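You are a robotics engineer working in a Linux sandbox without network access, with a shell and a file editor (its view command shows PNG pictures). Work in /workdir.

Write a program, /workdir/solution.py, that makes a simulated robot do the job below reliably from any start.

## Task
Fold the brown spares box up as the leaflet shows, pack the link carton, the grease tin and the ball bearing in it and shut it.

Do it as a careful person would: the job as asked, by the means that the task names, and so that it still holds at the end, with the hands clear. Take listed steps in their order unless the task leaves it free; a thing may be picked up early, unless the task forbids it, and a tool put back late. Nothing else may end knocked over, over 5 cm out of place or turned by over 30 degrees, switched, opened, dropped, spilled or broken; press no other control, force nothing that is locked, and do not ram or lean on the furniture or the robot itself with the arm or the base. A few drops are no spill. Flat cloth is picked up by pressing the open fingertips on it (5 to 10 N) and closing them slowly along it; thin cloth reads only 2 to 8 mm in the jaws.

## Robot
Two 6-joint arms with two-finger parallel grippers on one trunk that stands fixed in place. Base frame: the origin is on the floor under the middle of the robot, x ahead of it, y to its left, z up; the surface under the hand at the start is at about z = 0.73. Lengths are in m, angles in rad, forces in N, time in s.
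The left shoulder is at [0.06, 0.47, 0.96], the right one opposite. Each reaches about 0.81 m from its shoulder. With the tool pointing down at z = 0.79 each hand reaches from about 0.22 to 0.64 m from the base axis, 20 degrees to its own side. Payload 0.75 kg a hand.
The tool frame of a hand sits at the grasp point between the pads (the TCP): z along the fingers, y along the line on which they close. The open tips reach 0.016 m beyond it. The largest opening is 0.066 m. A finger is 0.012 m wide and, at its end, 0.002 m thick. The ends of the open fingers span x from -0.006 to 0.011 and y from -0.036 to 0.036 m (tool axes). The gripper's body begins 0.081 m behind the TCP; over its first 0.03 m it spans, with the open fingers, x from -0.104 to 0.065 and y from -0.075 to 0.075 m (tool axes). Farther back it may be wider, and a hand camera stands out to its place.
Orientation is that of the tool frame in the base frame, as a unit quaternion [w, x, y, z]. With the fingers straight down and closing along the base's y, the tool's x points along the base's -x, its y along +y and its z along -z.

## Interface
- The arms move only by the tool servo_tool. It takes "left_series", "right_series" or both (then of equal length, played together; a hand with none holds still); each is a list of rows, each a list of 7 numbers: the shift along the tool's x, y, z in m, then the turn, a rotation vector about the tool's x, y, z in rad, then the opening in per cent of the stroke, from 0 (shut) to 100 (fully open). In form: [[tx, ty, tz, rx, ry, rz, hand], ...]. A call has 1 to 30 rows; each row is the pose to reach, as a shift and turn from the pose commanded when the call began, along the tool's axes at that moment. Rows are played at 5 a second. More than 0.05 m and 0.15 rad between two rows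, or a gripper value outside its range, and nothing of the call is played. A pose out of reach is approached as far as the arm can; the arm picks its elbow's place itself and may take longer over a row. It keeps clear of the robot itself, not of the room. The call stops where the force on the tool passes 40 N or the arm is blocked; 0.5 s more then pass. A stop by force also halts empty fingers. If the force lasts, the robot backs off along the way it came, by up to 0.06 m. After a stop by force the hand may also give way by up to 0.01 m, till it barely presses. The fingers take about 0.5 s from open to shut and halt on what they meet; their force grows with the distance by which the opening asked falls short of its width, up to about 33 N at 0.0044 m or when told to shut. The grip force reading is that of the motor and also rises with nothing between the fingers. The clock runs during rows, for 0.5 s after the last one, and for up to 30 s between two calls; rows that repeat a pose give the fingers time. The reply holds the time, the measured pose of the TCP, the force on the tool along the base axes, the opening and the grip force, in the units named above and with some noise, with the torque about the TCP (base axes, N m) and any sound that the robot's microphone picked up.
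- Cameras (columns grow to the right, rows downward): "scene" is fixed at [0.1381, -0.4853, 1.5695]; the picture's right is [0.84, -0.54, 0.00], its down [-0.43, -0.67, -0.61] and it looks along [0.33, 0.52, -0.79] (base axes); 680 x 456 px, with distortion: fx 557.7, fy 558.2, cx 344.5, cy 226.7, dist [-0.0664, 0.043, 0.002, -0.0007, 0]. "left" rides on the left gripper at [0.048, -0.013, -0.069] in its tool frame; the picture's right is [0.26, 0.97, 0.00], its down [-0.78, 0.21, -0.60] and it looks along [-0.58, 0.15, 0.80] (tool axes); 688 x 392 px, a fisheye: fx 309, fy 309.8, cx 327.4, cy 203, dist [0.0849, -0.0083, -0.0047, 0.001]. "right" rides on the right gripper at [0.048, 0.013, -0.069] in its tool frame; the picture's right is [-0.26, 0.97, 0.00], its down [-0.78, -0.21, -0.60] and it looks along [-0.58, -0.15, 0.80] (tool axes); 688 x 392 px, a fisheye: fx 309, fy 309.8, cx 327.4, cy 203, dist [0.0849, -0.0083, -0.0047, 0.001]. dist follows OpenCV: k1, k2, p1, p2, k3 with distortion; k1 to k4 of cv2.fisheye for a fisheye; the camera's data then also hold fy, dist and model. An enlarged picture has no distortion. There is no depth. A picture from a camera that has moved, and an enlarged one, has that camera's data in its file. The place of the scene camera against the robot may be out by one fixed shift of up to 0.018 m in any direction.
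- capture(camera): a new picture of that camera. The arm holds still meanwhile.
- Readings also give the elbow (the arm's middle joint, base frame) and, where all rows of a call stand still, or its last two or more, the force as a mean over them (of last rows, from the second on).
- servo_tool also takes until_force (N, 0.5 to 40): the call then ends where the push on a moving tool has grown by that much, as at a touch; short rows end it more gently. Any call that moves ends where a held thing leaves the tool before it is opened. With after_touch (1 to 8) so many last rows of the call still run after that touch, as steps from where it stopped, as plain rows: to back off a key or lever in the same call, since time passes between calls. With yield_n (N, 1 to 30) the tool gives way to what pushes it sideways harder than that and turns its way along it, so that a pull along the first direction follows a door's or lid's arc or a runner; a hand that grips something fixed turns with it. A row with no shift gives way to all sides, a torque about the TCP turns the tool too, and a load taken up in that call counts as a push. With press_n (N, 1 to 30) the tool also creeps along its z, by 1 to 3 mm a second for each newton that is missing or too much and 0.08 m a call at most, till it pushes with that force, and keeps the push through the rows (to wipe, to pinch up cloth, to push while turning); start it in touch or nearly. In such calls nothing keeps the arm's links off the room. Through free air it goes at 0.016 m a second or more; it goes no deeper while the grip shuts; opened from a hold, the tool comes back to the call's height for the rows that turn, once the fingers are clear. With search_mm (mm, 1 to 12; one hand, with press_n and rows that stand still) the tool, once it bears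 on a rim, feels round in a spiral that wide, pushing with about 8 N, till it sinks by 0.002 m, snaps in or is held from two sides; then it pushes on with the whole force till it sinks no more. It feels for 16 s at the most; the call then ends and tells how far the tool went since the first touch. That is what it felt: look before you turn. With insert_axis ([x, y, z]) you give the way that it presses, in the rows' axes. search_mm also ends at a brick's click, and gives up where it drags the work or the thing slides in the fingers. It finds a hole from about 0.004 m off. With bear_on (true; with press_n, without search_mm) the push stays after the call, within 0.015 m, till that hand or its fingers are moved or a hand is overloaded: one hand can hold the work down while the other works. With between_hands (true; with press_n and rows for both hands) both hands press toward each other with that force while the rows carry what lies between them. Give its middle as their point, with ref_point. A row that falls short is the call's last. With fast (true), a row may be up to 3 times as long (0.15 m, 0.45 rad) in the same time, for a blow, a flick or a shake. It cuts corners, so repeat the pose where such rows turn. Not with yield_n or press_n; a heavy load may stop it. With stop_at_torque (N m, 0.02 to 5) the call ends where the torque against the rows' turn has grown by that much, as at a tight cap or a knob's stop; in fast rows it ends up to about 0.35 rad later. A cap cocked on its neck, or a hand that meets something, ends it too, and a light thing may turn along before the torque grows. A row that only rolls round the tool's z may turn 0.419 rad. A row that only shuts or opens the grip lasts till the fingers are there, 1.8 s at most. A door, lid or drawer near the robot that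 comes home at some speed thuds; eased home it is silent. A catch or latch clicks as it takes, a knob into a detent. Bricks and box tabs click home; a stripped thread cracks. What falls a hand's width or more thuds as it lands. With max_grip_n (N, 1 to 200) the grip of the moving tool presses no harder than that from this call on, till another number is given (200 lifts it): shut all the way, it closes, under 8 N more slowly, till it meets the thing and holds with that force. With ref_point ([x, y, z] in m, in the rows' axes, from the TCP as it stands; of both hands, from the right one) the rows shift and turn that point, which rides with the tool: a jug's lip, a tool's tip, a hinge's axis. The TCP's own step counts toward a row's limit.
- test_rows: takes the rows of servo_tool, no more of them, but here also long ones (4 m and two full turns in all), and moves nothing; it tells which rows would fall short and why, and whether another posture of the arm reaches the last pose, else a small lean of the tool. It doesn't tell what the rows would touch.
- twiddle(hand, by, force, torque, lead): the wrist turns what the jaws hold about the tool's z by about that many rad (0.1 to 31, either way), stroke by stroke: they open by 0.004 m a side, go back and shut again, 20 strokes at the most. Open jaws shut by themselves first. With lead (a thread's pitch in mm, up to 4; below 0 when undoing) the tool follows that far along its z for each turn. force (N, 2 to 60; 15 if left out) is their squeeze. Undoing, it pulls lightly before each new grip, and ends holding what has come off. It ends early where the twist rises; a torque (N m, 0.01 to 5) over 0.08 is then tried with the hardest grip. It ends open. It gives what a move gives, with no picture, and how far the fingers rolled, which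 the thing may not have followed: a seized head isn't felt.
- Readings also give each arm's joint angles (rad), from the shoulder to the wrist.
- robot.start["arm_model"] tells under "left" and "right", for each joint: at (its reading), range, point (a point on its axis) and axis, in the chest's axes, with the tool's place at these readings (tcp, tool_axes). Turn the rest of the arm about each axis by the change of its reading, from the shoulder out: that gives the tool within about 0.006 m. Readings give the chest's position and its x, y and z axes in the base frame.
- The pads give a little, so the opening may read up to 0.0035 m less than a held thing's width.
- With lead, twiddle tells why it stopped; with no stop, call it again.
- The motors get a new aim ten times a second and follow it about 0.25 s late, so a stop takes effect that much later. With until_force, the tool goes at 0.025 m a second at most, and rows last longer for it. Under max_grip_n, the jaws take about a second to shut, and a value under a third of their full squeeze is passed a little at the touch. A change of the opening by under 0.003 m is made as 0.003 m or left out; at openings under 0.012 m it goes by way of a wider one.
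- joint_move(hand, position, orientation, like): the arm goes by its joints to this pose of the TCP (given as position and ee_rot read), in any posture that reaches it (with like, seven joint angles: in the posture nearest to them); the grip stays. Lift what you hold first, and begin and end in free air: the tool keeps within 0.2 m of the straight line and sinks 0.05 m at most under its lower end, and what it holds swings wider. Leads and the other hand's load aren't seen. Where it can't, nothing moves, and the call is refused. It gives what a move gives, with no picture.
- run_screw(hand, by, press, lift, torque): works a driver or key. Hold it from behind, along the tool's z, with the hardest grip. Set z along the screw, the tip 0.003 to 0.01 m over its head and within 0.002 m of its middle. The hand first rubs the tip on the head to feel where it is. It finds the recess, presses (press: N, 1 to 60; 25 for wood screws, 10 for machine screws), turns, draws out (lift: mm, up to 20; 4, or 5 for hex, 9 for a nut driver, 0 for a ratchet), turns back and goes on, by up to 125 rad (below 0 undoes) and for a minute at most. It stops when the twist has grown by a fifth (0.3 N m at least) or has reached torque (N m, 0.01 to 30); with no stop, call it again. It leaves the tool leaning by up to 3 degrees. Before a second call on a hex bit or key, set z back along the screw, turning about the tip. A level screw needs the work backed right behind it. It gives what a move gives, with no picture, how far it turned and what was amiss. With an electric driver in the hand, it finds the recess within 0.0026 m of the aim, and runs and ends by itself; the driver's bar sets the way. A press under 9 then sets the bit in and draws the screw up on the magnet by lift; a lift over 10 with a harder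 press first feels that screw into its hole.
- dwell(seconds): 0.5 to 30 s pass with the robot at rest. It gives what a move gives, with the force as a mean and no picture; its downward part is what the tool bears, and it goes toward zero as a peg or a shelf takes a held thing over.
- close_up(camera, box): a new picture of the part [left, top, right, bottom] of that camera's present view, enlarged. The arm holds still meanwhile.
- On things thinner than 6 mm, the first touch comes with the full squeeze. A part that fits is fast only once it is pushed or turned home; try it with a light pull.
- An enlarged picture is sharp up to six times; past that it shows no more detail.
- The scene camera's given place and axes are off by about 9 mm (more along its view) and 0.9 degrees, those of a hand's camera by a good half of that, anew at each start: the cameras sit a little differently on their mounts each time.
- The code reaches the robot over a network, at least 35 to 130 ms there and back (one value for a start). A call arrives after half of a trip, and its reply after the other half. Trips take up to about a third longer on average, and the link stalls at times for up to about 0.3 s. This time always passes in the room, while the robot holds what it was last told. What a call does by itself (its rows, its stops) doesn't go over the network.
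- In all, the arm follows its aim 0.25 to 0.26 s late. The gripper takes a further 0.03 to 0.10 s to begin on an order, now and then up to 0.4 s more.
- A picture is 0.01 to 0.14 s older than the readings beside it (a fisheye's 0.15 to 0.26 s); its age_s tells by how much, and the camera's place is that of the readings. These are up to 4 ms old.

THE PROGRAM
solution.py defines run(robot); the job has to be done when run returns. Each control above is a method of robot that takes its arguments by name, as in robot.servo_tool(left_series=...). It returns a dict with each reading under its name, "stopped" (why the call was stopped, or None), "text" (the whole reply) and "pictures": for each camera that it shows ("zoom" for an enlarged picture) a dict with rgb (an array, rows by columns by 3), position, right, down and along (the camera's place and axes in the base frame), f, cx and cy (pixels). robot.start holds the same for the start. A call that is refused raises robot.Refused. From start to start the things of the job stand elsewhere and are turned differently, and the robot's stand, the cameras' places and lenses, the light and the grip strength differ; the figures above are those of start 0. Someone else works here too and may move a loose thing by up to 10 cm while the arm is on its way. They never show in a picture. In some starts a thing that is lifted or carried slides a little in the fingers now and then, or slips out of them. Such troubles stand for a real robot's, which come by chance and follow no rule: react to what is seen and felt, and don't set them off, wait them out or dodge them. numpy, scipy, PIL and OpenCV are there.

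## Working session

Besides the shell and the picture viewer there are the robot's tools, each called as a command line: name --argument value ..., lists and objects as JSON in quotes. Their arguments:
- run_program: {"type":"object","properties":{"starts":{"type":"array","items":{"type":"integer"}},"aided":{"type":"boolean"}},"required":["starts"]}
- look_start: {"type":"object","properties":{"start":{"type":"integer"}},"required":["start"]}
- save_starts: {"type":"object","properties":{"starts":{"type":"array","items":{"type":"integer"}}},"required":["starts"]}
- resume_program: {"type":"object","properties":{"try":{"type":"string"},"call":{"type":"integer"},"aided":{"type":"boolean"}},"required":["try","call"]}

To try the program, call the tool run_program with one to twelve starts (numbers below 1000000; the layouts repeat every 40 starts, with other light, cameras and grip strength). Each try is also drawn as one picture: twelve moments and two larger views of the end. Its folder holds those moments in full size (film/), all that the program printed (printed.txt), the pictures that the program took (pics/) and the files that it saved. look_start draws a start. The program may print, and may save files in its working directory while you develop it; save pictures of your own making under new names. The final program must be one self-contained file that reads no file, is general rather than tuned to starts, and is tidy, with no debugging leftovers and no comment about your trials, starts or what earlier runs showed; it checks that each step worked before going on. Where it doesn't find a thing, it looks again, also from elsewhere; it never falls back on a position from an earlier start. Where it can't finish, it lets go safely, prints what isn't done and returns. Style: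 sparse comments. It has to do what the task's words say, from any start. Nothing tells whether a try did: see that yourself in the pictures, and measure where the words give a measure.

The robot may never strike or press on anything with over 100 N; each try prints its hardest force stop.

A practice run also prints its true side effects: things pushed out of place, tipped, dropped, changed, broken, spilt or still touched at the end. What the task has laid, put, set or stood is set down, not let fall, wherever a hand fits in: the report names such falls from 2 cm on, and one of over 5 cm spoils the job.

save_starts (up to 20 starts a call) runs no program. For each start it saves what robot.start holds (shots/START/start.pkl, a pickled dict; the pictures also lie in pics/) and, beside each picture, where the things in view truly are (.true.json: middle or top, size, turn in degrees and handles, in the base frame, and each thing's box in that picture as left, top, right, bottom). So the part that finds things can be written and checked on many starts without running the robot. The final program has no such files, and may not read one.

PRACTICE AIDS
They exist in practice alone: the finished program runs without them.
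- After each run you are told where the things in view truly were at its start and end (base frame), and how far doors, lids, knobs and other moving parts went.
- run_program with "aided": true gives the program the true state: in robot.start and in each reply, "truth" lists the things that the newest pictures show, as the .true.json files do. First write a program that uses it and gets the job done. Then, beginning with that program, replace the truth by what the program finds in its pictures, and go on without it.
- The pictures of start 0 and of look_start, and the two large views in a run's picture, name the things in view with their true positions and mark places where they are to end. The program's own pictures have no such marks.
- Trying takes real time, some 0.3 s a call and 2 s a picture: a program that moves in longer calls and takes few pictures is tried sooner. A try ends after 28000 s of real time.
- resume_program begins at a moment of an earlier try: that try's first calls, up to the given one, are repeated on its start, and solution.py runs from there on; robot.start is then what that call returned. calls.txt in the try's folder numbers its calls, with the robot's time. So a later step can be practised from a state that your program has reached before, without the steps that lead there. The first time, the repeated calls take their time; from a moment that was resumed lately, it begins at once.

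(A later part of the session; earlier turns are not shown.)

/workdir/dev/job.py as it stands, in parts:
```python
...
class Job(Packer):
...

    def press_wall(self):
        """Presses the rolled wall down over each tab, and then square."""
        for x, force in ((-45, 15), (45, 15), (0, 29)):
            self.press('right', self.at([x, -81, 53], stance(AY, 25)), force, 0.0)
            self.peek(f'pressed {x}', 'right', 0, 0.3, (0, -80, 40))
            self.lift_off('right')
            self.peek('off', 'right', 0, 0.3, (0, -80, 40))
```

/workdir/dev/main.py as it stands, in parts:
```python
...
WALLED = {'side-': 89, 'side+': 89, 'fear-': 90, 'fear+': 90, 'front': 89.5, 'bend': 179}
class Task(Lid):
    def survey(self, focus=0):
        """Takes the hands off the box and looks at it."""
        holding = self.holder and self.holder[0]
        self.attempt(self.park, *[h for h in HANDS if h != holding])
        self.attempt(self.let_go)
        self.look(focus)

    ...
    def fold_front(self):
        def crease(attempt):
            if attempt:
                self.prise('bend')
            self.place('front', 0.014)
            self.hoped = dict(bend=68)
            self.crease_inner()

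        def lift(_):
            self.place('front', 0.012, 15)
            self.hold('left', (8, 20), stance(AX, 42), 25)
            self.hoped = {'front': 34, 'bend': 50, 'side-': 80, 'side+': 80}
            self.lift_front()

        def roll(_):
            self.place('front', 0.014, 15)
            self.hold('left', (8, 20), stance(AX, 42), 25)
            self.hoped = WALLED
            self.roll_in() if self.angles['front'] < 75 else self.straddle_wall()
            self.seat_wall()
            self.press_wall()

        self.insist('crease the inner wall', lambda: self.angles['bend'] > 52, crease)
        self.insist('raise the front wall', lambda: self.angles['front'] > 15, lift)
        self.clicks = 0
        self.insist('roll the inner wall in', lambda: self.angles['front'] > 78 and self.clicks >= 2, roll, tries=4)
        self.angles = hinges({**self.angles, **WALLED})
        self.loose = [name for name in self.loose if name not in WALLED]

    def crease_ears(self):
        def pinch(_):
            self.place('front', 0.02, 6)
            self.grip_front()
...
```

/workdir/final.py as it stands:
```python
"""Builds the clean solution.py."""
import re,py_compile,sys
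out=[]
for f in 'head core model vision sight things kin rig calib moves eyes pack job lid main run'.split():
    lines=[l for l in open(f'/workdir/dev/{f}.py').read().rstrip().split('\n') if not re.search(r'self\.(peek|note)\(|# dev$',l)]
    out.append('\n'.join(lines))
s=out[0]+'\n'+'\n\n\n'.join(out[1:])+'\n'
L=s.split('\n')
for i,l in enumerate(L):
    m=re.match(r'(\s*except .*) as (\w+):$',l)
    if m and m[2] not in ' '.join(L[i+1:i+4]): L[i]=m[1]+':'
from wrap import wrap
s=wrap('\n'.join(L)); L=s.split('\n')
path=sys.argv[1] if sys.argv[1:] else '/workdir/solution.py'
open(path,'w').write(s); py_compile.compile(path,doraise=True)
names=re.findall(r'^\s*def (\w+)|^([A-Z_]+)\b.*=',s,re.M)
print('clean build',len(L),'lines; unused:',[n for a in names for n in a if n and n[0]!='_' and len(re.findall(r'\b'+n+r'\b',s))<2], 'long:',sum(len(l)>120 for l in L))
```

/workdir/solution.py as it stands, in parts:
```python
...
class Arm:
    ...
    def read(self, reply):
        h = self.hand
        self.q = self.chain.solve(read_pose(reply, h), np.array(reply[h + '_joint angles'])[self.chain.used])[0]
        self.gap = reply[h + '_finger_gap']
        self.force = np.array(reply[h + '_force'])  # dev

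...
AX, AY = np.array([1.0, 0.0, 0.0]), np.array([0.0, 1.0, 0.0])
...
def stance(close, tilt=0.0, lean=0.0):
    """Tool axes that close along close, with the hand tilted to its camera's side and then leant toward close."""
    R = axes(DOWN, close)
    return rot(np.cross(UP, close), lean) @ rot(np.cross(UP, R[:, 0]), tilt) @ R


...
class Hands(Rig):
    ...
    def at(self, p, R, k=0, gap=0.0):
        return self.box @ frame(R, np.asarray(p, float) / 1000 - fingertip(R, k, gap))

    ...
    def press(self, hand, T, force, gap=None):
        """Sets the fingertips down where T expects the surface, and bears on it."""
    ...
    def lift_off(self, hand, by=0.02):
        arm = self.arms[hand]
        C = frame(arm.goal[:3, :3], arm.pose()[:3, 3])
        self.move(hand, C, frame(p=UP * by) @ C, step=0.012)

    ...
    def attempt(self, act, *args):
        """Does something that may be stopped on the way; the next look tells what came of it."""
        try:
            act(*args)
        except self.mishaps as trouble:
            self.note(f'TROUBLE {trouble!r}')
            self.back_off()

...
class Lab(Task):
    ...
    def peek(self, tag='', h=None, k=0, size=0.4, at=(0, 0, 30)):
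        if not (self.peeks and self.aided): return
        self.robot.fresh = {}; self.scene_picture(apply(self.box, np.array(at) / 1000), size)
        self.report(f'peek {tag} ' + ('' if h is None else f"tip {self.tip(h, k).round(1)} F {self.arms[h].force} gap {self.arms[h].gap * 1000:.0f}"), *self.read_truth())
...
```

```bash
cd /workdir; ./lg.sh 122_start100 260; grep -n "def seat_wall" -B1 -A3 dev/job.py | head -3; grep -n "clicks" dev/rig.py dev/moves.py
```

```text
[425 835s]     fit 0.89
[425 835s]   look (0.411 0.092 -3) | bear+=72 bear-=72 fear+=90 fear-=90 front=89 inner=94 side+=89 side-=89 top=85 | off -2 -0 -0.9
[430 845s]   peek pressed -82 tip [  0.7 -82.7  52.6] F [-0.5 -2.8 28.7] gap 0 | back=-2 | off -1 1 0.7 z4 tilt3
[437 853s]   peek pressed -80 tip [ -0.4 -78.8  52.3] F [ 0.2 -1.8 25.9] gap 0 | inner=91 top=89 | off -1 1 0.7 z3 tilt2
[444 868s]     fit 0.91
[444 868s]   look (0.410 0.092 -3) |  | off -1 1 0.4
141-
142:    def seat_wall(self, tilt=25):
143-        """Rocks the squeezed wall, so that the inner one slides down and its tabs find their slots."""
dev/rig.py:68:    clicks = 0
dev/rig.py:80:        self.clicks += sum(line.count('click') for line in reply['text'].splitlines() if line.startswith('heard'))
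```

```bash
cd /workdir; python3 - <<'E'
s=open('dev/job.py').read()
i=s.index('    def press_wall')
s=s[:i]+'''    def press_wall(self, *spots):
        """Presses the rolled wall down, at each spot (x, y) with the force given with it."""
        for x, y, force in spots:
            self.press('right', self.at([x, y, 53], stance(AY, 25)), force, 0.0)
            self.peek(f'pressed {x}', 'right', 0, 0.3, (0, -80, 40))
            self.lift_off('right')
'''
open('dev/job.py','w').write(s)
s=open('dev/main.py').read()
s=s.replace("            self.press_wall()\n","            self.press_wall((-45, -81, 15), (45, -81, 15), (0, -81, 29))\n")
s=s.replace("""        self.loose = [name for name in self.loose if name not in WALLED]
""","""        self.loose = [name for name in self.loose if name not in WALLED]
        # The tabs click before the wall's top is level; that takes a press close to its inner edge.
        self.attempt(self.press_wall, (0, -81, 29), (0, -79.5, 29))
        self.survey()
""")
open('dev/main.py','w').write(s)
E
python3 final.py; cp solution.py clean_v6.py; diff clean_v4.py clean_v6.py; grep -n "def attempt" -A16 solution.py
```

```text
clean build 2005 lines; unused: ['run'] long: 0
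649c649
<     """A round rim about a green band, with print in the middle."""
---
>     """A round rim about a green band, with print in the middle. Glare takes most of the green away."""
657a658,659
>     if (bearing := find_bearing(cam, x, y)) is not None:
>         score *= np.hypot(x[:, None] - bearing[0, 3], y - bearing[1, 3]) > 0.03
658a661
>     green &= mean_over(top @ [-0.5, 1, -0.5], np.abs(r - 19) < 4) > 0.055
1647,1650c1650,1653
<     def press_wall(self):
<         """Presses the rolled wall down over each tab, and then square."""
<         for x, force in ((-45, 15), (45, 15), (0, 29)):
<             self.press('right', self.at([x, -81, 53], stance(AY, 25)), force, 0.0)
---
>     def press_wall(self, *spots):
>         """Presses the rolled wall down, at each spot (x, y) with the force given with it."""
>         for x, y, force in spots:
>             self.press('right', self.at([x, y, 53], stance(AY, 25)), force, 0.0)
1882c1885
<             self.press_wall()
---
>             self.press_wall((-45, -81, 15), (45, -81, 15), (0, -81, 29))
1889a1893,1895
>         # The tabs click before the wall's top is level; that takes a press close to its inner edge.
>         self.attempt(self.press_wall, (0, -81, 29), (0, -79.5, 29))
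>         self.survey()
1145:    def attempt(self, act, *args):
1146-        """Does something that may be stopped on the way; the next look tells what came of it."""
1147-        try:
1148-            act(*args)
1149-        except self.mishaps:
1150-            self.back_off()
1151-
1152-    def shove(self, jobs):
1153-        """Slides what the fingertips bear on. jobs holds each hand's goal and how hard it bears down."""
1154-        def miss(hand):
1155-            return (jobs[hand][0] - self.arms[hand].pose())[:3, 3] * [1, 1, 0]
1156-
1157-        aims = {h: goal for h, (goal, _) in jobs.items()}
1158-        ways = {h: miss(h) / max(np.linalg.norm(miss(h)), 0.012) for h in jobs}
1159-        for _ in range(3):
1160-            self.play({h: [(aims[h], None, jobs[h][1] * (DOWN + FRICTION * ways[h]))] for h in jobs}, step=0.012,
1161-                      turn=0.04, hold=1)
```

run_program --starts '[87,116]'

```text
start 87: the program ran to its end; ended at 1687 s after 779 calls; force stops 0; side effects: none; picture: runs/123_start87/film.png
truly, at the start (base frame, m): brown spares box middle [0.455, 0.155, 0.731], turned 20.0 degrees; link carton middle [0.491, -0.114, 0.739], turned -174.0 degrees; brown spares box inside top [0.454, 0.157, 0.733], turned 20.0 degrees; grease tin middle [0.482, -0.203, 0.739], turned 105.0 degrees; ball bearing middle [0.364, -0.122, 0.739], turned 3.0 degrees; wheel fork middle [0.324, -0.387, 0.751], turned -92.0 degrees; wheel fork middle [0.454, -0.389, 0.751], turned -88.0 degrees; brown spares box left front ear middle [0.394, 0.013, 0.731], turned to -0.0 degrees (shut 90.0, open 0.0); brown spares box left side middle [0.355, 0.118, 0.731], turned to 0.0 degrees (shut 90.0, open 0.0); brown spares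 box left back ear middle [0.316, 0.223, 0.731], turned to 0.0 degrees (shut 90.0, open 0.0); wheel fork middle [0.324, -0.461, 0.751], turned -87.0 degrees; brown spares box inner wall middle [0.513, -0.003, 0.731], turned to -0.0 degrees (shut 90.0, open 0.0); wheel fork middle [0.454, -0.458, 0.751], turned -93.0 degrees; brown spares box wall top middle [0.503, 0.023, 0.731], turned to -0.0 degrees (shut 90.0, open 0.0); brown spares box front wall middle [0.493, 0.05, 0.731], turned to -0.0 degrees (shut 90.0, open 0.0); brown spares box back wall middle [0.416, 0.26, 0.731], turned to -0.0 degrees (shut 90.0, open 0.0)
truly, at the end (base frame, m): brown spares box inside top [0.415, -0.129, 0.733], turned 1.0 degrees; wheel fork middle [0.324, -0.461, 0.751], turned -87.0 degrees; wheel fork middle [0.324, -0.387, 0.751], turned -92.0 degrees; wheel fork middle [0.454, -0.458, 0.751], turned -93.0 degrees; wheel fork middle [0.454, -0.389, 0.751], turned -88.0 degrees; polish bottle middle [0.45, 0.718, 0.77], turned -90.0 degrees; felt wheel middle [0.372, 0.754, 0.739], turned 90.0 degrees; compound bar middle [0.455, 0.789, 0.766], turned -98.0 degrees; brown spares box wall top middle [0.416, -0.215, 0.781], turned to 91.7 degrees (shut 90.0, open 0.0); brown spares box front wall middle [0.416, -0.218, 0.757], turned to 89.4 degrees (shut 90.0, open 0.0); brown spares box inner wall middle [0.416, -0.211, 0.757], turned to 87.5 degrees (shut 90.0, open 0.0); felt wheel middle [0.372, 0.837, 0.739], turned 90.0 degrees; brown spares box lid flap middle [0.416, -0.206, 0.759], turned to 86.6 degrees (shut 90.0, open 0.0); compound bar middle [0.455, 0.857, 0.766], turned -84.0 degrees
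truly, parts that move: brown spares box left front ear turns from 90 (shut) to 0 (open) degrees: -0 at the start, -65.9 to 141.2 on the way, 89.6 at the end; brown spares box left side turns from 90 (shut) to 0 (open) degrees: 0 at the start, 0 to 157 on the way, 90 at the end; brown spares box left back ear turns from 90 (shut) to 0 (open) degrees: 0 at the start, -65.9 to 172 on the way, 89.7 at the end; brown spares box inner wall turns from 90 (shut) to 0 (open) degrees: -0 at the start, -0 to 111.6 on the way, 87.5 at the end; brown spares box wall top turns from 90 (shut) to 0 (open) degrees: -0 at the start, -0 to 102.5 on the way, 91.7 at the end; brown spares box front wall turns from 90 (shut) to 0 (open) degrees: -0 at the start, -0.1 to 92.1 on the way, 89.4 at the end; brown spares box back wall turns from 90 (shut) to 0 (open) degrees: -0 at the start, -0.2 to 90.5 on the way, 87.6 at the end; brown spares box lid flap turns from 90 (shut) to 0 (open) degrees: 0 at the start, 0 to 124.9 on the way, 86.6 at the end
The box is folded, packed and shut.

start 116: the program ran to its end; ended at 1527 s after 686 calls; force stops 1, the hardest at 40 N; side effects: none; picture: runs/123_start116/film.png
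truly, at the start (base frame, m): brown spares box middle [0.42, 0.016, 0.731], turned 22.0 degrees; link carton middle [0.519, -0.215, 0.739], turned -89.0 degrees; brown spares box inside top [0.42, 0.018, 0.733], turned 22.0 degrees; grease tin middle [0.533, -0.309, 0.739], turned -151.0 degrees; ball bearing middle [0.417, -0.232, 0.739], turned -21.0 degrees; brown spares box back wall middle [0.379, 0.12, 0.731], turned to -0.0 degrees (shut 90.0, open 0.0); brown spares box left back ear middle [0.28, 0.079, 0.731], turned to 0.0 degrees (shut 90.0, open 0.0); brown spares box left side middle [0.321, -0.024, 0.731], turned to 0.0 degrees (shut 90.0, open 0.0); brown spares box lid middle [0.339, 0.219, 0.731], turned to 0.0 degrees (shut 90.0, open 0.0); brown spares box left lid wing middle [0.248, 0.186, 0.731], turned to 0.0 degrees (shut 90.0, open 0.0); brown spares box right back ear middle [0.477, 0.159, 0.731], turned to 0.0 degrees (shut 90.0, open 0.0); brown spares box right side middle [0.519, 0.056, 0.731], turned to -0.0 degrees (shut 90.0, open 0.0); brown spares box front wall middle [0.462, -0.088, 0.731], turned to -0.0 degrees (shut 90.0, open 0.0); brown spares box left front ear middle [0.364, -0.128, 0.731], turned to -0.0 degrees (shut 90.0, open 0.0); box leaflet middle [0.653, 0.067, 0.873], turned -88.0 degrees; brown spares box right lid wing middle [0.427, 0.258, 0.731], turned to 0.0 degrees (shut 90.0, open 0.0)
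truly, at the end (base frame, m): brown spares box inside top [0.41, -0.122, 0.733], turned -2.0 degrees; wheel fork middle [0.274, -0.487, 0.751], turned -92.0 degrees; wheel fork middle [0.274, -0.561, 0.751], turned -87.0 degrees; polish bottle middle [0.4, 0.618, 0.77], turned -90.0 degrees; wheel fork middle [0.404, -0.489, 0.751], turned -88.0 degrees; wheel fork middle [0.404, -0.559, 0.751], turned -93.0 degrees; felt wheel middle [0.322, 0.654, 0.739], turned 90.0 degrees; compound bar middle [0.405, 0.689, 0.766], turned -98.0 degrees; felt wheel middle [0.322, 0.737, 0.739], turned 90.0 degrees; compound bar middle [0.405, 0.757, 0.766], turned -84.0 degrees; brown spares box wall top middle [0.407, -0.207, 0.782], turned to 88.5 degrees (shut 90.0, open 0.0); compound bar middle [0.405, 0.825, 0.766], turned -87.0 degrees; brown spares box front wall middle [0.407, -0.211, 0.757], turned to 89.4 degrees (shut 90.0, open 0.0); brown spares box inner wall middle [0.407, -0.203, 0.757], turned to 90.7 degrees (shut 90.0, open 0.0); brown spares box lid flap middle [0.408, -0.199, 0.759], turned to 86.6 degrees (shut 90.0, open 0.0)
truly, parts that move: brown spares box back wall turns from 90 (shut) to 0 (open) degrees: -0 at the start, -1.7 to 90.5 on the way, 87.5 at the end; brown spares box left back ear turns from 90 (shut) to 0 (open) degrees: 0 at the start, -67.9 to 172 on the way, 89.8 at the end; brown spares box left side turns from 90 (shut) to 0 (open) degrees: 0 at the start, 0 to 157.6 on the way, 89.5 at the end; brown spares box lid turns from 90 (shut) to 0 (open) degrees: 0 at the start, -0.8 to 93.1 on the way, 93.1 at the end; brown spares box left lid wing turns from 90 (shut) to 0 (open) degrees: 0 at the start, 0 to 172 on the way, 94.9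 at the end; brown spares box right back ear turns from 90 (shut) to 0 (open) degrees: 0 at the start, -71.9 to 172 on the way, 89.7 at the end; brown spares box right side turns from 90 (shut) to 0 (open) degrees: -0 at the start, -0 to 158.9 on the way, 89.4 at the end; brown spares box front wall turns from 90 (shut) to 0 (open) degrees: -0 at the start, -0.1 to 92.2 on the way, 89.4 at the end
The box is folded, packed and shut.
```

```bash
cd /workdir; ls runs/123_start116; grep -v 'servo_tool$\|capture$' runs/123_start116/calls.txt | head; awk '$1>=340 && $1<=420 {d=$2-p; if ($4=="capture") printf "[%d C %.0f] ", $1, $2; else printf "%.1f%s ", d, ($4=="servo_tool"?"":"J")} {p=$2}' runs/123_start116/calls.txt
```

```text
calls.txt
film
film.png
pics
printed.txt
solution.py
2 4.5 s joint_move
3 5.3 s joint_move
170 381.6 s dwell
186 427.3 s dwell
335 766.9 s joint_move
363 801.0 s joint_move
365 802.7 s joint_move
593 1308.7 s dwell
611 1351.3 s dwell
1.2 1.4 1.6 1.6 0.9 0.8 0.8 1.2 1.4 1.6 1.5 0.8 0.9 0.8 1.2 1.8 2.4 1.0 1.2 1.4 1.3 1.4 1.4 0.8J 0.8 0.9J 3.6 [367 C 806] [368 C 806] 3.5 15.1 0.8 1.2 1.9 2.0 1.2 0.8 0.8 0.8 1.4 1.8 2.0 5.5 3.9 [384 C 849] [385 C 849] 3.5 5.6 0.8 0.8 0.9 1.4 1.6 4.2 2.4 2.7 2.5 2.9 2.2 2.6 2.1 4.6 1.1 1.8 4.4 3.9 [406 C 902] [407 C 902] 3.5 4.3 [410 C 910] 4.3 3.9 [413 C 918] [414 C 918] 3.5 5.1 0.8 0.8 0.9 1.7 
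```

run_program --starts '[123,124,125,126,127,128,129,130,131,132,133,134]'

```text
start 123: the program ran to its end; ended at 1588 s after 716 calls; force stops 0; side effects: none; picture: runs/124_start123/film.png
truly, at the start (base frame, m): brown spares box middle [0.411, 0.017, 0.731], turned -3.0 degrees; link carton middle [0.573, -0.264, 0.739], turned 94.0 degrees; brown spares box inside top [0.411, 0.019, 0.733], turned -3.0 degrees; grease tin middle [0.489, -0.272, 0.739], turned 1.0 degrees; ball bearing middle [0.364, -0.347, 0.739], turned 149.0 degrees; brown spares box left side middle [0.304, 0.023, 0.731], turned to -0.0 degrees (shut 90.0, open 0.0); brown spares box left back ear middle [0.311, 0.134, 0.731], turned to 0.0 degrees (shut 90.0, open 0.0); brown spares box left front ear middle [0.298, -0.09, 0.731], turned to -0.0 degrees (shut 90.0, open 0.0); brown spares box back wall middle [0.417, 0.129, 0.731], turned to -0.0 degrees (shut 90.0, open 0.0); brown spares box front wall middle [0.405, -0.095, 0.731], turned to -0.0 degrees (shut 90.0, open 0.0); brown spares box inner wall middle [0.402, -0.151, 0.731], turned to 0.0 degrees (shut 90.0, open 0.0); brown spares box wall top middle [0.403, -0.123, 0.731], turned to -0.0 degrees (shut 90.0, open 0.0); brown spares box right side middle [0.517, 0.011, 0.731], turned to -0.0 degrees (shut 90.0, open 0.0); wheel fork middle [0.404, -0.539, 0.751], turned -88.0 degrees; wheel fork middle [0.274, -0.537, 0.751], turned -92.0 degrees; brown spares box right back ear middle [0.523, 0.122, 0.731], turned to 0.0 degrees (shut 90.0, open 0.0)
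truly, at the end (base frame, m): brown spares box inside top [0.396, -0.131, 0.733], turned -2.0 degrees; wheel fork middle [0.274, -0.537, 0.751], turned -92.0 degrees; polish bottle middle [0.4, 0.568, 0.77], turned -90.0 degrees; felt wheel middle [0.322, 0.604, 0.739], turned 90.0 degrees; wheel fork middle [0.274, -0.611, 0.751], turned -87.0 degrees; compound bar middle [0.405, 0.639, 0.766], turned -98.0 degrees; wheel fork middle [0.404, -0.539, 0.751], turned -88.0 degrees; wheel fork middle [0.404, -0.609, 0.751], turned -93.0 degrees; brown spares box wall top middle [0.392, -0.216, 0.782], turned to 88.2 degrees (shut 90.0, open 0.0); brown spares box front wall middle [0.392, -0.22, 0.757], turned to 89.4 degrees (shut 90.0, open 0.0); brown spares box inner wall middle [0.393, -0.213, 0.757], turned to 91.0 degrees (shut 90.0, open 0.0); brown spares box lid flap middle [0.393, -0.208, 0.757], turned to 85.9 degrees (shut 90.0, open 0.0)
truly, parts that move: brown spares box left side turns from 90 (shut) to 0 (open) degrees: -0 at the start, -0 to 156.9 on the way, 89.8 at the end; brown spares box left back ear turns from 90 (shut) to 0 (open) degrees: 0 at the start, -65.8 to 172 on the way, 89.4 at the end; brown spares box left front ear turns from 90 (shut) to 0 (open) degrees: -0 at the start, -65.8 to 137.6 on the way, 89.6 at the end; brown spares box back wall turns from 90 (shut) to 0 (open) degrees: -0 at the start, -0.3 to 90.5 on the way, 87.6 at the end; brown spares box front wall turns from 90 (shut) to 0 (open) degrees: -0 at the start, -0.1 to 92.2 on the way, 89.4 at the end; brown spares box inner wall turns from 90 (shut) to 0 (open) degrees: 0 at the start, 0 to 112.6 on the way, 91 at the end; brown spares box wall top turns from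 90 (shut) to 0 (open) degrees: -0 at the start, -0 to 104.4 on the way, 88.2 at the end; brown spares box right side turns from 90 (shut) to 0 (open) degrees: -0 at the start, -0 to 159 on the way, 89.7 at the end
The box is folded, packed and shut.

start 124: the program ran to its end; ended at 1695 s after 800 calls; force stops 1, the hardest at 40 N; side effects: none; picture: runs/124_start124/film.png
truly, at the start (base frame, m): brown spares box middle [0.435, 0.046, 0.731], turned -6.0 degrees; link carton middle [0.598, -0.28, 0.739], turned 80.0 degrees; brown spares box inside top [0.435, 0.048, 0.733], turned -6.0 degrees; grease tin middle [0.602, -0.185, 0.739], turned 29.0 degrees; ball bearing middle [0.389, -0.259, 0.739], turned -126.0 degrees; wheel fork middle [0.404, -0.489, 0.751], turned -88.0 degrees; brown spares box left side middle [0.328, 0.057, 0.731], turned to 0.0 degrees (shut 90.0, open 0.0); wheel fork middle [0.274, -0.487, 0.751], turned -92.0 degrees; brown spares box left back ear middle [0.34, 0.168, 0.731], turned to 0.0 degrees (shut 90.0, open 0.0); brown spares box inner wall middle [0.418, -0.121, 0.731], turned to 0.0 degrees (shut 90.0, open 0.0); brown spares box left front ear middle [0.317, -0.055, 0.731], turned to -0.0 degrees (shut 90.0, open 0.0); brown spares box back wall middle [0.446, 0.158, 0.731], turned to -0.0 degrees (shut 90.0, open 0.0); brown spares box front wall middle [0.423, -0.065, 0.731], turned to -0.0 degrees (shut 90.0, open 0.0); brown spares box wall top middle [0.42, -0.093, 0.731], turned to -0.0 degrees (shut 90.0, open 0.0); wheel fork middle [0.404, -0.559, 0.751], turned -93.0 degrees; wheel fork middle [0.274, -0.561, 0.751], turned -87.0 degrees
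truly, at the end (base frame, m): brown spares box inside top [0.404, -0.129, 0.733], turned 1.0 degrees; wheel fork middle [0.274, -0.487, 0.751], turned -92.0 degrees; wheel fork middle [0.274, -0.561, 0.751], turned -87.0 degrees; wheel fork middle [0.404, -0.489, 0.751], turned -88.0 degrees; wheel fork middle [0.404, -0.559, 0.751], turned -93.0 degrees; brown spares box wall top middle [0.406, -0.215, 0.782], turned to 88.4 degrees (shut 90.0, open 0.0); brown spares box front wall middle [0.406, -0.218, 0.757], turned to 89.4 degrees (shut 90.0, open 0.0); brown spares box inner wall middle [0.406, -0.211, 0.757], turned to 90.7 degrees (shut 90.0, open 0.0); brown spares box lid flap middle [0.406, -0.206, 0.758], turned to 86.3 degrees (shut 90.0, open 0.0)
truly, parts that move: brown spares box left side turns from 90 (shut) to 0 (open) degrees: 0 at the start, 0 to 155.2 on the way, 89.9 at the end; brown spares box left back ear turns from 90 (shut) to 0 (open) degrees: 0 at the start, -60 to 172 on the way, 90 at the end; brown spares box inner wall turns from 90 (shut) to 0 (open) degrees: 0 at the start, 0 to 109.3 on the way, 90.7 at the end; brown spares box left front ear turns from 90 (shut) to 0 (open) degrees: -0 at the start, -60.1 to 141.1 on the way, 89.6 at the end; brown spares box back wall turns from 90 (shut) to 0 (open) degrees: -0 at the start, -0.1 to 90.5 on the way, 87.6 at the end; brown spares box front wall turns from 90 (shut) to 0 (open) degrees: -0 at the start, -0.1 to 92.2 on the way, 89.4 at the end; brown spares box wall top turns from 90 (shut) to 0 (open) degrees: -0 at the start, -0 to 104.9 on the way, 88.4 at the end; brown spares box lid flap turns from 90 (shut) to 0 (open) degrees: 0 at the start, 0 to 125.9 on the way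, 86.3 at the end
The box is folded, packed and shut.

start 125: the program ran to its end; ended at 1482 s after 687 calls; force stops 0; side effects: none; picture: runs/124_start125/film.png
truly, at the start (base frame, m): brown spares box middle [0.408, 0.124, 0.731], turned -3.0 degrees; link carton middle [0.623, -0.168, 0.739], turned -129.0 degrees; brown spares box inside top [0.408, 0.126, 0.733], turned -3.0 degrees; grease tin middle [0.501, -0.172, 0.739], turned -164.0 degrees; ball bearing middle [0.402, -0.19, 0.739], turned 101.0 degrees; brown spares box left side middle [0.302, 0.13, 0.731], turned to 0.0 degrees (shut 90.0, open 0.0); brown spares box left back ear middle [0.307, 0.241, 0.731], turned to 0.0 degrees (shut 90.0, open 0.0); brown spares box left front ear middle [0.297, 0.017, 0.731], turned to -0.0 degrees (shut 90.0, open 0.0); brown spares box back wall middle [0.414, 0.236, 0.731], turned to -0.0 degrees (shut 90.0, open 0.0); brown spares box front wall middle [0.403, 0.013, 0.731], turned to -0.0 degrees (shut 90.0, open 0.0); brown spares box inner wall middle [0.4, -0.044, 0.731], turned to 0.0 degrees (shut 90.0, open 0.0); brown spares box wall top middle [0.402, -0.016, 0.731], turned to -0.0 degrees (shut 90.0, open 0.0); brown spares box right side middle [0.515, 0.119, 0.731], turned to 0.0 degrees (shut 90.0, open 0.0); wheel fork middle [0.404, -0.439, 0.751], turned -88.0 degrees; wheel fork middle [0.274, -0.437, 0.751], turned -92.0 degrees; brown spares box right back ear middle [0.52, 0.23, 0.731], turned to 0.0 degrees (shut 90.0, open 0.0)
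truly, at the end (base frame, m): brown spares box middle [0.423, -0.132, 0.731], turned 0.0 degrees; brown spares box inside top [0.423, -0.13, 0.733], turned 0.0 degrees; wheel fork middle [0.274, -0.511, 0.751], turned -87.0 degrees; wheel fork middle [0.274, -0.437, 0.751], turned -92.0 degrees; wheel fork middle [0.404, -0.508, 0.751], turned -93.0 degrees; wheel fork middle [0.404, -0.439, 0.751], turned -88.0 degrees; brown spares box wall top middle [0.423, -0.215, 0.781], turned to 91.2 degrees (shut 90.0, open 0.0); brown spares box front wall middle [0.423, -0.219, 0.757], turned to 89.4 degrees (shut 90.0, open 0.0); brown spares box inner wall middle [0.423, -0.211, 0.757], turned to 88.0 degrees (shut 90.0, open 0.0)
truly, parts that move: brown spares box left side turns from 90 (shut) to 0 (open) degrees: 0 at the start, 0 to 154.1 on the way, 89.9 at the end; brown spares box left back ear turns from 90 (shut) to 0 (open) degrees: 0 at the start, -56.4 to 172 on the way, 89.4 at the end; brown spares box left front ear turns from 90 (shut) to 0 (open) degrees: -0 at the start, -56.5 to 142.3 on the way, 89.6 at the end; brown spares box back wall turns from 90 (shut) to 0 (open) degrees: -0 at the start, -0.2 to 90.5 on the way, 87.4 at the end; brown spares box front wall turns from 90 (shut) to 0 (open) degrees: -0 at the start, -0.1 to 92.3 on the way, 89.4 at the end; brown spares box inner wall turns from 90 (shut) to 0 (open) degrees: 0 at the start, 0 to 111.6 on the way, 88 at the end; brown spares box wall top turns from 90 (shut) to 0 (open) degrees: -0 at the start, -0 to 109 on the way, 91.2 at the end; brown spares box right side turns from 90 (shut) to 0 (open) degrees: 0 at the start, 0 to 158.6 on the way, 89.7 at the end
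The box is folded, packed and shut.

start 126: the program ran to its end; ended at 1667 s after 750 calls; force stops 0; side effects: none; picture: runs/124_start126/film.png
truly, at the start (base frame, m): brown spares box middle [0.455, 0.147, 0.731], turned 5.0 degrees; link carton middle [0.488, -0.098, 0.739], turned -115.0 degrees; brown spares box inside top [0.454, 0.149, 0.733], turned 5.0 degrees; grease tin middle [0.624, -0.148, 0.739], turned -82.0 degrees; ball bearing middle [0.458, -0.202, 0.739], turned 24.0 degrees; brown spares box left side middle [0.348, 0.138, 0.731], turned to 0.0 degrees (shut 90.0, open 0.0); brown spares box left back ear middle [0.339, 0.249, 0.731], turned to 0.0 degrees (shut 90.0, open 0.0); brown spares box back wall middle [0.445, 0.259, 0.731], turned to -0.0 degrees (shut 90.0, open 0.0); brown spares box left front ear middle [0.358, 0.026, 0.731], turned to -0.0 degrees (shut 90.0, open 0.0); brown spares box left lid wing middle [0.34, 0.36, 0.731], turned to 0.0 degrees (shut 90.0, open 0.0); brown spares box front wall middle [0.464, 0.036, 0.731], turned to -0.0 degrees (shut 90.0, open 0.0); brown spares box lid middle [0.436, 0.365, 0.731], turned to 0.0 degrees (shut 90.0, open 0.0); brown spares box right side middle [0.561, 0.156, 0.731], turned to 0.0 degrees (shut 90.0, open 0.0); brown spares box right back ear middle [0.551, 0.267, 0.731], turned to 0.0 degrees (shut 90.0, open 0.0); brown spares box wall top middle [0.466, 0.007, 0.731], turned to -0.0 degrees (shut 90.0, open 0.0); brown spares box inner wall middle [0.469, -0.02, 0.731], turned to 0.0 degrees (shut 90.0, open 0.0)
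truly, at the end (base frame, m): brown spares box inside top [0.414, -0.131, 0.733], turned -2.0 degrees; wheel fork middle [0.324, -0.461, 0.751], turned -87.0 degrees; wheel fork middle [0.324, -0.387, 0.751], turned -92.0 degrees; wheel fork middle [0.454, -0.458, 0.751], turned -93.0 degrees; wheel fork middle [0.454, -0.389, 0.751], turned -88.0 degrees; polish bottle middle [0.45, 0.718, 0.77], turned -90.0 degrees; felt wheel middle [0.372, 0.754, 0.739], turned 90.0 degrees; compound bar middle [0.455, 0.789, 0.766], turned -98.0 degrees; brown spares box wall top middle [0.411, -0.216, 0.781], turned to 92.5 degrees (shut 90.0, open 0.0); brown spares box front wall middle [0.41, -0.22, 0.757], turned to 89.4 degrees (shut 90.0, open 0.0); brown spares box inner wall middle [0.411, -0.212, 0.757], turned to 86.7 degrees (shut 90.0, open 0.0); felt wheel middle [0.372, 0.837, 0.739], turned 90.0 degrees; brown spares box lid flap middle [0.411, -0.208, 0.755], turned to 85.2 degrees (shut 90.0, open 0.0)
truly, parts that move: brown spares box left side turns from 90 (shut) to 0 (open) degrees: 0 at the start, 0 to 157.2 on the way, 89.9 at the end; brown spares box left back ear turns from 90 (shut) to 0 (open) degrees: 0 at the start, -66.7 to 172 on the way, 90 at the end; brown spares box back wall turns from 90 (shut) to 0 (open) degrees: -0 at the start, -0.8 to 90.5 on the way, 87.7 at the end; brown spares box left front ear turns from 90 (shut) to 0 (open) degrees: -0 at the start, -66.7 to 139.1 on the way, 89.6 at the end; brown spares box left lid wing turns from 90 (shut) to 0 (open) degrees: 0 at the start, 0 to 172 on the way, 95.2 at the end; brown spares box front wall turns from 90 (shut) to 0 (open) degrees: -0 at the start, -0.1 to 92.2 on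 the way, 89.4 at the end; brown spares box lid turns from 90 (shut) to 0 (open) degrees: 0 at the start, -1.1 to 94.5 on the way, 94.5 at the end; brown spares box right side turns from 90 (shut) to 0 (open) degrees: 0 at the start, 0 to 158.7 on the way, 89.8 at the end
The box is folded, packed and shut.

start 127: the program ran to its end; ended at 1696 s after 756 calls; force stops 2, the hardest at 40 N; side effects: none; picture: runs/124_start127/film.png
truly, at the start (base frame, m): brown spares box middle [0.455, 0.155, 0.731], turned 20.0 degrees; link carton middle [0.491, -0.114, 0.739], turned -174.0 degrees; brown spares box inside top [0.454, 0.157, 0.733], turned 20.0 degrees; grease tin middle [0.482, -0.203, 0.739], turned 105.0 degrees; ball bearing middle [0.364, -0.122, 0.739], turned 3.0 degrees; brown spares box left side middle [0.355, 0.118, 0.731], turned to 0.0 degrees (shut 90.0, open 0.0); brown spares box left back ear middle [0.316, 0.223, 0.731], turned to 0.0 degrees (shut 90.0, open 0.0); brown spares box left front ear middle [0.394, 0.013, 0.731], turned to -0.0 degrees (shut 90.0, open 0.0); brown spares box back wall middle [0.416, 0.26, 0.731], turned to -0.0 degrees (shut 90.0, open 0.0); brown spares box front wall middle [0.493, 0.05, 0.731], turned to -0.0 degrees (shut 90.0, open 0.0); wheel fork middle [0.324, -0.387, 0.751], turned -92.0 degrees; brown spares box left lid wing middle [0.288, 0.33, 0.731], turned to 0.0 degrees (shut 90.0, open 0.0); wheel fork middle [0.454, -0.389, 0.751], turned -88.0 degrees; brown spares box inner wall middle [0.513, -0.003, 0.731], turned to -0.0 degrees (shut 90.0, open 0.0); brown spares box wall top middle [0.503, 0.023, 0.731], turned to -0.0 degrees (shut 90.0, open 0.0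); brown spares box lid middle [0.379, 0.36, 0.731], turned to -0.0 degrees (shut 90.0, open 0.0)
truly, at the end (base frame, m): brown spares box inside top [0.41, -0.117, 0.733], turned 2.0 degrees; wheel fork middle [0.324, -0.461, 0.751], turned -87.0 degrees; wheel fork middle [0.324, -0.387, 0.751], turned -92.0 degrees; wheel fork middle [0.454, -0.458, 0.751], turned -93.0 degrees; wheel fork middle [0.454, -0.389, 0.751], turned -88.0 degrees; polish bottle middle [0.45, 0.718, 0.77], turned -90.0 degrees; brown spares box wall top middle [0.413, -0.202, 0.781], turned to 91.3 degrees (shut 90.0, open 0.0); brown spares box front wall middle [0.413, -0.206, 0.757], turned to 89.4 degrees (shut 90.0, open 0.0); brown spares box inner wall middle [0.413, -0.198, 0.757], turned to 87.9 degrees (shut 90.0, open 0.0)
truly, parts that move: brown spares box left side turns from 90 (shut) to 0 (open) degrees: 0 at the start, 0 to 157 on the way, 89.8 at the end; brown spares box left back ear turns from 90 (shut) to 0 (open) degrees: 0 at the start, -65.9 to 172 on the way, 90.2 at the end; brown spares box left front ear turns from 90 (shut) to 0 (open) degrees: -0 at the start, -66 to 140 on the way, 89.6 at the end; brown spares box back wall turns from 90 (shut) to 0 (open) degrees: -0 at the start, -0.8 to 90.5 on the way, 87.6 at the end; brown spares box front wall turns from 90 (shut) to 0 (open) degrees: -0 at the start, -0.1 to 92 on the way, 89.4 at the end; brown spares box left lid wing turns from 90 (shut) to 0 (open) degrees: 0 at the start, 0 to 172 on the way, 95.4 at the end; brown spares box inner wall turns from 90 (shut) to 0 (open) degrees: -0 at the start, -0 to 109.5 on the way, 87.9 at the end; brown spares box wall top turns from 90 (shut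) to 0 (open) degrees: -0 at the start, -0 to 107.9 on the way, 91.3 at the end
The box is folded, packed and shut.

start 128: the program ran to its end; ended at 1505 s after 676 calls; force stops 0; side effects: none; picture: runs/124_start128/film.png
truly, at the start (base frame, m): brown spares box middle [0.375, 0.121, 0.731], turned 3.0 degrees; link carton middle [0.313, -0.225, 0.739], turned 92.0 degrees; brown spares box inside top [0.375, 0.122, 0.733], turned 3.0 degrees; grease tin middle [0.401, -0.143, 0.739], turned 34.0 degrees; ball bearing middle [0.538, -0.123, 0.739], turned 91.0 degrees; brown spares box left side middle [0.269, 0.115, 0.731], turned to -0.0 degrees (shut 90.0, open 0.0); brown spares box back wall middle [0.369, 0.232, 0.731], turned to -0.0 degrees (shut 90.0, open 0.0); brown spares box left back ear middle [0.263, 0.226, 0.731], turned to 0.0 degrees (shut 90.0, open 0.0); brown spares box front wall middle [0.382, 0.009, 0.731], turned to -0.0 degrees (shut 90.0, open 0.0); brown spares box right side middle [0.482, 0.127, 0.731], turned to -0.0 degrees (shut 90.0, open 0.0); brown spares box left front ear middle [0.275, 0.002, 0.731], turned to -0.0 degrees (shut 90.0, open 0.0); brown spares box wall top middle [0.383, -0.019, 0.731], turned to -0.0 degrees (shut 90.0, open 0.0); brown spares box right back ear middle [0.475, 0.238, 0.731], turned to 0.0 degrees (shut 90.0, open 0.0); brown spares box inner wall middle [0.385, -0.047, 0.731], turned to 0.0 degrees (shut 90.0, open 0.0); brown spares box lid middle [0.363, 0.339, 0.731], turned to 0.0 degrees (shut 90.0, open 0.0); brown spares box right front ear middle [0.488, 0.014, 0.731], turned to -0.0 degrees (shut 90.0, open 0.0)
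truly, at the end (base frame, m): brown spares box inside top [0.414, -0.143, 0.733], turned -1.0 degrees; wheel fork middle [0.274, -0.511, 0.751], turned -87.0 degrees; wheel fork middle [0.274, -0.437, 0.751], turned -92.0 degrees; wheel fork middle [0.404, -0.509, 0.751], turned -93.0 degrees; polish bottle middle [0.4, 0.668, 0.77], turned -90.0 degrees; wheel fork middle [0.404, -0.439, 0.751], turned -88.0 degrees; compound bar middle [0.405, 0.739, 0.766], turned -98.0 degrees; brown spares box wall top middle [0.413, -0.228, 0.782], turned to 89.2 degrees (shut 90.0, open 0.0); brown spares box front wall middle [0.413, -0.231, 0.757], turned to 89.4 degrees (shut 90.0, open 0.0); brown spares box inner wall middle [0.413, -0.224, 0.757], turned to 90.0 degrees (shut 90.0, open 0.0); brown spares box lid flap middle [0.413, -0.22, 0.758], turned to 86.3 degrees (shut 90.0, open 0.0)
truly, parts that move: brown spares box left side turns from 90 (shut) to 0 (open) degrees: -0 at the start, -0 to 155 on the way, 89.5 at the end; brown spares box back wall turns from 90 (shut) to 0 (open) degrees: -0 at the start, -1.1 to 90.6 on the way, 87.6 at the end; brown spares box left back ear turns from 90 (shut) to 0 (open) degrees: 0 at the start, -59.3 to 172 on the way, 89.6 at the end; brown spares box front wall turns from 90 (shut) to 0 (open) degrees: -0 at the start, -0.1 to 92.3 on the way, 89.4 at the end; brown spares box right side turns from 90 (shut) to 0 (open) degrees: -0 at the start, -0 to 158.1 on the way, 89.7 at the end; brown spares box left front ear turns from 90 (shut) to 0 (open) degrees: -0 at the start, -59.4 to 137.3 on the way, 89.6 at the end; brown spares box wall top turns from 90 (shut) to 0 (open) degrees: -0 at the start, -0 to 105.8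 on the way, 89.2 at the end; brown spares box right back ear turns from 90 (shut) to 0 (open) degrees: 0 at the start, -69.2 to 172 on the way, 91.3 at the end
The box is folded, packed and shut.

start 129: the program ran to its end; ended at 1415 s after 642 calls; force stops 0; side effects: none; picture: runs/124_start129/film.png
truly, at the start (base frame, m): brown spares box middle [0.401, 0.205, 0.731], turned 9.0 degrees; link carton middle [0.564, -0.157, 0.739], turned 20.0 degrees; brown spares box inside top [0.401, 0.207, 0.733], turned 9.0 degrees; grease tin middle [0.37, -0.092, 0.739], turned -45.0 degrees; ball bearing middle [0.343, -0.234, 0.739], turned -154.0 degrees; brown spares box left side middle [0.296, 0.189, 0.731], turned to -0.0 degrees (shut 90.0, open 0.0); brown spares box back wall middle [0.384, 0.316, 0.731], turned to -0.0 degrees (shut 90.0, open 0.0); brown spares box left back ear middle [0.279, 0.299, 0.731], turned to 0.0 degrees (shut 90.0, open 0.0); brown spares box front wall middle [0.418, 0.095, 0.731], turned to -0.0 degrees (shut 90.0, open 0.0); brown spares box left front ear middle [0.313, 0.078, 0.731], turned to -0.0 degrees (shut 90.0, open 0.0); brown spares box right side middle [0.507, 0.221, 0.731], turned to -0.0 degrees (shut 90.0, open 0.0); brown spares box wall top middle [0.422, 0.067, 0.731], turned to -0.0 degrees (shut 90.0, open 0.0); brown spares box right back ear middle [0.49, 0.331, 0.731], turned to 0.0 degrees (shut 90.0, open 0.0); brown spares box inner wall middle [0.426, 0.039, 0.731], turned to 0.0 degrees (shut 90.0, open 0.0); brown spares box right front ear middle [0.523, 0.11, 0.731], turned to -0.0 degrees (shut 90.0, open 0.0); brown spares box lid middle [0.369, 0.421, 0.731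], turned to 0.0 degrees (shut 90.0, open 0.0)
truly, at the end (base frame, m): brown spares box inside top [0.413, -0.13, 0.733], turned 0.0 degrees; wheel fork middle [0.274, -0.511, 0.751], turned -87.0 degrees; wheel fork middle [0.274, -0.437, 0.751], turned -92.0 degrees; wheel fork middle [0.404, -0.509, 0.751], turned -93.0 degrees; polish bottle middle [0.4, 0.668, 0.77], turned -90.0 degrees; wheel fork middle [0.404, -0.439, 0.751], turned -88.0 degrees; felt wheel middle [0.322, 0.704, 0.739], turned 90.0 degrees; compound bar middle [0.405, 0.739, 0.766], turned -98.0 degrees; brown spares box wall top middle [0.413, -0.215, 0.781], turned to 91.5 degrees (shut 90.0, open 0.0); brown spares box front wall middle [0.413, -0.218, 0.757], turned to 89.4 degrees (shut 90.0, open 0.0); brown spares box inner wall middle [0.413, -0.211, 0.757], turned to 87.7 degrees (shut 90.0, open 0.0)
truly, parts that move: brown spares box left side turns from 90 (shut) to 0 (open) degrees: -0 at the start, -0 to 156.9 on the way, 89.8 at the end; brown spares box back wall turns from 90 (shut) to 0 (open) degrees: -0 at the start, -0.3 to 90.5 on the way, 87.7 at the end; brown spares box left back ear turns from 90 (shut) to 0 (open) degrees: 0 at the start, -65.7 to 172 on the way, 90.9 at the end; brown spares box front wall turns from 90 (shut) to 0 (open) degrees: -0 at the start, -0.1 to 92.3 on the way, 89.4 at the end; brown spares box left front ear turns from 90 (shut) to 0 (open) degrees: -0 at the start, -65.8 to 140.7 on the way, 89.6 at the end; brown spares box right side turns from 90 (shut) to 0 (open) degrees: -0 at the start, -0 to 158.6 on the way, 89.8 at the end; brown spares box wall top turns from 90 (shut) to 0 (open) degrees: -0 at the start, -0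 to 104.4 on the way, 91.5 at the end; brown spares box right back ear turns from 90 (shut) to 0 (open) degrees: 0 at the start, -70.9 to 172 on the way, 90.8 at the end
The box is folded, packed and shut.

start 130: the program ran to its end; ended at 1568 s after 698 calls; force stops 1, the hardest at 40 N; side effects: none; picture: runs/124_start130/film.png
truly, at the start (base frame, m): brown spares box middle [0.413, 0.122, 0.731], turned 6.0 degrees; link carton middle [0.643, -0.236, 0.739], turned 29.0 degrees; brown spares box inside top [0.413, 0.123, 0.733], turned 6.0 degrees; grease tin middle [0.572, -0.147, 0.739], turned 73.0 degrees; ball bearing middle [0.418, -0.261, 0.739], turned -119.0 degrees; brown spares box left side middle [0.307, 0.11, 0.731], turned to -0.0 degrees (shut 90.0, open 0.0); brown spares box left front ear middle [0.32, -0.002, 0.731], turned to -0.0 degrees (shut 90.0, open 0.0); brown spares box front wall middle [0.425, 0.011, 0.731], turned to -0.0 degrees (shut 90.0, open 0.0); brown spares box wall top middle [0.429, -0.018, 0.731], turned to -0.0 degrees (shut 90.0, open 0.0); brown spares box inner wall middle [0.432, -0.045, 0.731], turned to 0.0 degrees (shut 90.0, open 0.0); brown spares box left back ear middle [0.295, 0.22, 0.731], turned to 0.0 degrees (shut 90.0, open 0.0); brown spares box back wall middle [0.401, 0.233, 0.731], turned to -0.0 degrees (shut 90.0, open 0.0); brown spares box right side middle [0.519, 0.133, 0.731], turned to -0.0 degrees (shut 90.0, open 0.0); brown spares box right front ear middle [0.531, 0.022, 0.731], turned to -0.0 degrees (shut 90.0, open 0.0); wheel fork middle [0.324, -0.437, 0.751], turned -92.0 degrees; wheel fork middle [0.454, -0.439, 0.751], turned -88.0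 degrees
truly, at the end (base frame, m): brown spares box middle [0.406, -0.126, 0.731], turned 0.0 degrees; brown spares box inside top [0.406, -0.124, 0.733], turned 0.0 degrees; wheel fork middle [0.324, -0.511, 0.751], turned -87.0 degrees; wheel fork middle [0.324, -0.437, 0.751], turned -92.0 degrees; wheel fork middle [0.454, -0.509, 0.751], turned -93.0 degrees; polish bottle middle [0.45, 0.668, 0.77], turned -90.0 degrees; felt wheel middle [0.372, 0.704, 0.739], turned 90.0 degrees; wheel fork middle [0.454, -0.439, 0.751], turned -88.0 degrees; compound bar middle [0.455, 0.739, 0.766], turned -98.0 degrees; felt wheel middle [0.372, 0.787, 0.739], turned 90.0 degrees; brown spares box wall top middle [0.405, -0.21, 0.781], turned to 92.4 degrees (shut 90.0, open 0.0); compound bar middle [0.455, 0.807, 0.766], turned -84.0 degrees; brown spares box front wall middle [0.405, -0.213, 0.757], turned to 89.4 degrees (shut 90.0, open 0.0); brown spares box inner wall middle [0.405, -0.206, 0.757], turned to 86.8 degrees (shut 90.0, open 0.0); brown spares box lid flap middle [0.405, -0.201, 0.76], turned to 87.0 degrees (shut 90.0, open 0.0)
truly, parts that move: brown spares box left side turns from 90 (shut) to 0 (open) degrees: -0 at the start, -0 to 156.3 on the way, 89.7 at the end; brown spares box left front ear turns from 90 (shut) to 0 (open) degrees: -0 at the start, -63.7 to 136.1 on the way, 89.6 at the end; brown spares box front wall turns from 90 (shut) to 0 (open) degrees: -0 at the start, -0.1 to 92.5 on the way, 89.4 at the end; brown spares box wall top turns from 90 (shut) to 0 (open) degrees: -0 at the start, -0 to 104.8 on the way, 92.4 at the end; brown spares box inner wall turns from 90 (shut) to 0 (open) degrees: 0 at the start, 0 to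 108.3 on the way, 86.8 at the end; brown spares box left back ear turns from 90 (shut) to 0 (open) degrees: 0 at the start, -63.7 to 172 on the way, 91.2 at the end; brown spares box back wall turns from 90 (shut) to 0 (open) degrees: -0 at the start, -0.4 to 90.6 on the way, 87.6 at the end; brown spares box right side turns from 90 (shut) to 0 (open) degrees: -0 at the start, -0 to 158.9 on the way, 89.9 at the end
The box is folded, packed and shut.

start 131: the program ran to its end; ended at 1702 s after 755 calls; force stops 0; side effects: none; picture: runs/124_start131/film.png
truly, at the start (base frame, m): brown spares box middle [0.38, 0.131, 0.731], turned -12.0 degrees; link carton middle [0.628, -0.182, 0.739], turned 108.0 degrees; brown spares box inside top [0.38, 0.132, 0.733], turned -12.0 degrees; grease tin middle [0.325, -0.216, 0.739], turned 2.0 degrees; ball bearing middle [0.304, -0.124, 0.739], turned -6.0 degrees; brown spares box inner wall middle [0.344, -0.034, 0.731], turned to 0.0 degrees (shut 90.0, open 0.0); brown spares box left side middle [0.275, 0.153, 0.731], turned to -0.0 degrees (shut 90.0, open 0.0); brown spares box wall top middle [0.35, -0.006, 0.731], turned to -0.0 degrees (shut 90.0, open 0.0); brown spares box front wall middle [0.356, 0.021, 0.731], turned to -0.0 degrees (shut 90.0, open 0.0); brown spares box left front ear middle [0.252, 0.043, 0.731], turned to -0.0 degrees (shut 90.0, open 0.0); brown spares box right front ear middle [0.46, -0.002, 0.731], turned to -0.0 degrees (shut 90.0, open 0.0); brown spares box back wall middle [0.403, 0.24, 0.731], turned to -0.0 degrees (shut 90.0, open 0.0); brown spares box left back ear middle [0.299, 0.262, 0.731], turned to 0.0 degrees (shut 90.0, open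 0.0); brown spares box right side middle [0.484, 0.108, 0.731], turned to -0.0 degrees (shut 90.0, open 0.0); wheel fork middle [0.404, -0.439, 0.751], turned -88.0 degrees; wheel fork middle [0.274, -0.437, 0.751], turned -92.0 degrees
truly, at the end (base frame, m): brown spares box inside top [0.412, -0.129, 0.733], turned -2.0 degrees; wheel fork middle [0.274, -0.511, 0.751], turned -87.0 degrees; wheel fork middle [0.274, -0.437, 0.751], turned -92.0 degrees; wheel fork middle [0.404, -0.509, 0.751], turned -93.0 degrees; wheel fork middle [0.404, -0.439, 0.751], turned -88.0 degrees; polish bottle middle [0.4, 0.668, 0.77], turned -90.0 degrees; felt wheel middle [0.322, 0.704, 0.739], turned 90.0 degrees; compound bar middle [0.405, 0.739, 0.766], turned -98.0 degrees; felt wheel middle [0.322, 0.787, 0.739], turned 90.0 degrees; compound bar middle [0.405, 0.807, 0.766], turned -84.0 degrees; brown spares box wall top middle [0.41, -0.214, 0.782], turned to 89.1 degrees (shut 90.0, open 0.0); brown spares box front wall middle [0.41, -0.217, 0.757], turned to 89.4 degrees (shut 90.0, open 0.0); brown spares box inner wall middle [0.41, -0.21, 0.757], turned to 90.1 degrees (shut 90.0, open 0.0); brown spares box lid flap middle [0.41, -0.206, 0.758], turned to 86.3 degrees (shut 90.0, open 0.0); compound bar middle [0.405, 0.875, 0.766], turned -87.0 degrees
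truly, parts that move: brown spares box inner wall turns from 90 (shut) to 0 (open) degrees: 0 at the start, 0 to 107.8 on the way, 90.1 at the end; brown spares box left side turns from 90 (shut) to 0 (open) degrees: -0 at the start, -0 to 157.6 on the way, 90.1 at the end; brown spares box wall top turns from 90 (shut) to 0 (open) degrees: -0 at the start, -0 to 109 on the way, 89.1 at the end; brown spares box front wall turns from 90 (shut) to 0 (open) degrees: -0 at the start, -0.1 to 92.3 on the way, 89.4 at the end; brown spares box left front ear turns from 90 (shut) to 0 (open) degrees: -0 at the start, -67.8 to 139.2 on the way, 89.6 at the end; brown spares box right front ear turns from 90 (shut) to 0 (open) degrees: -0 at the start, -70.9 to 137.4 on the way, 89.6 at the end; brown spares box back wall turns from 90 (shut) to 0 (open) degrees: -0 at the start, -1.2 to 90.5 on the way, 87.5 at the end; brown spares box left back ear turns from 90 (shut) to 0 (open) degrees: 0 at the start, -67.8 to 172 on the way, 90.1 at the end
The box is folded, packed and shut.

start 132: the program ran to its end; ended at 1483 s after 684 calls; force stops 0; side effects: none; picture: runs/124_start132/film.png
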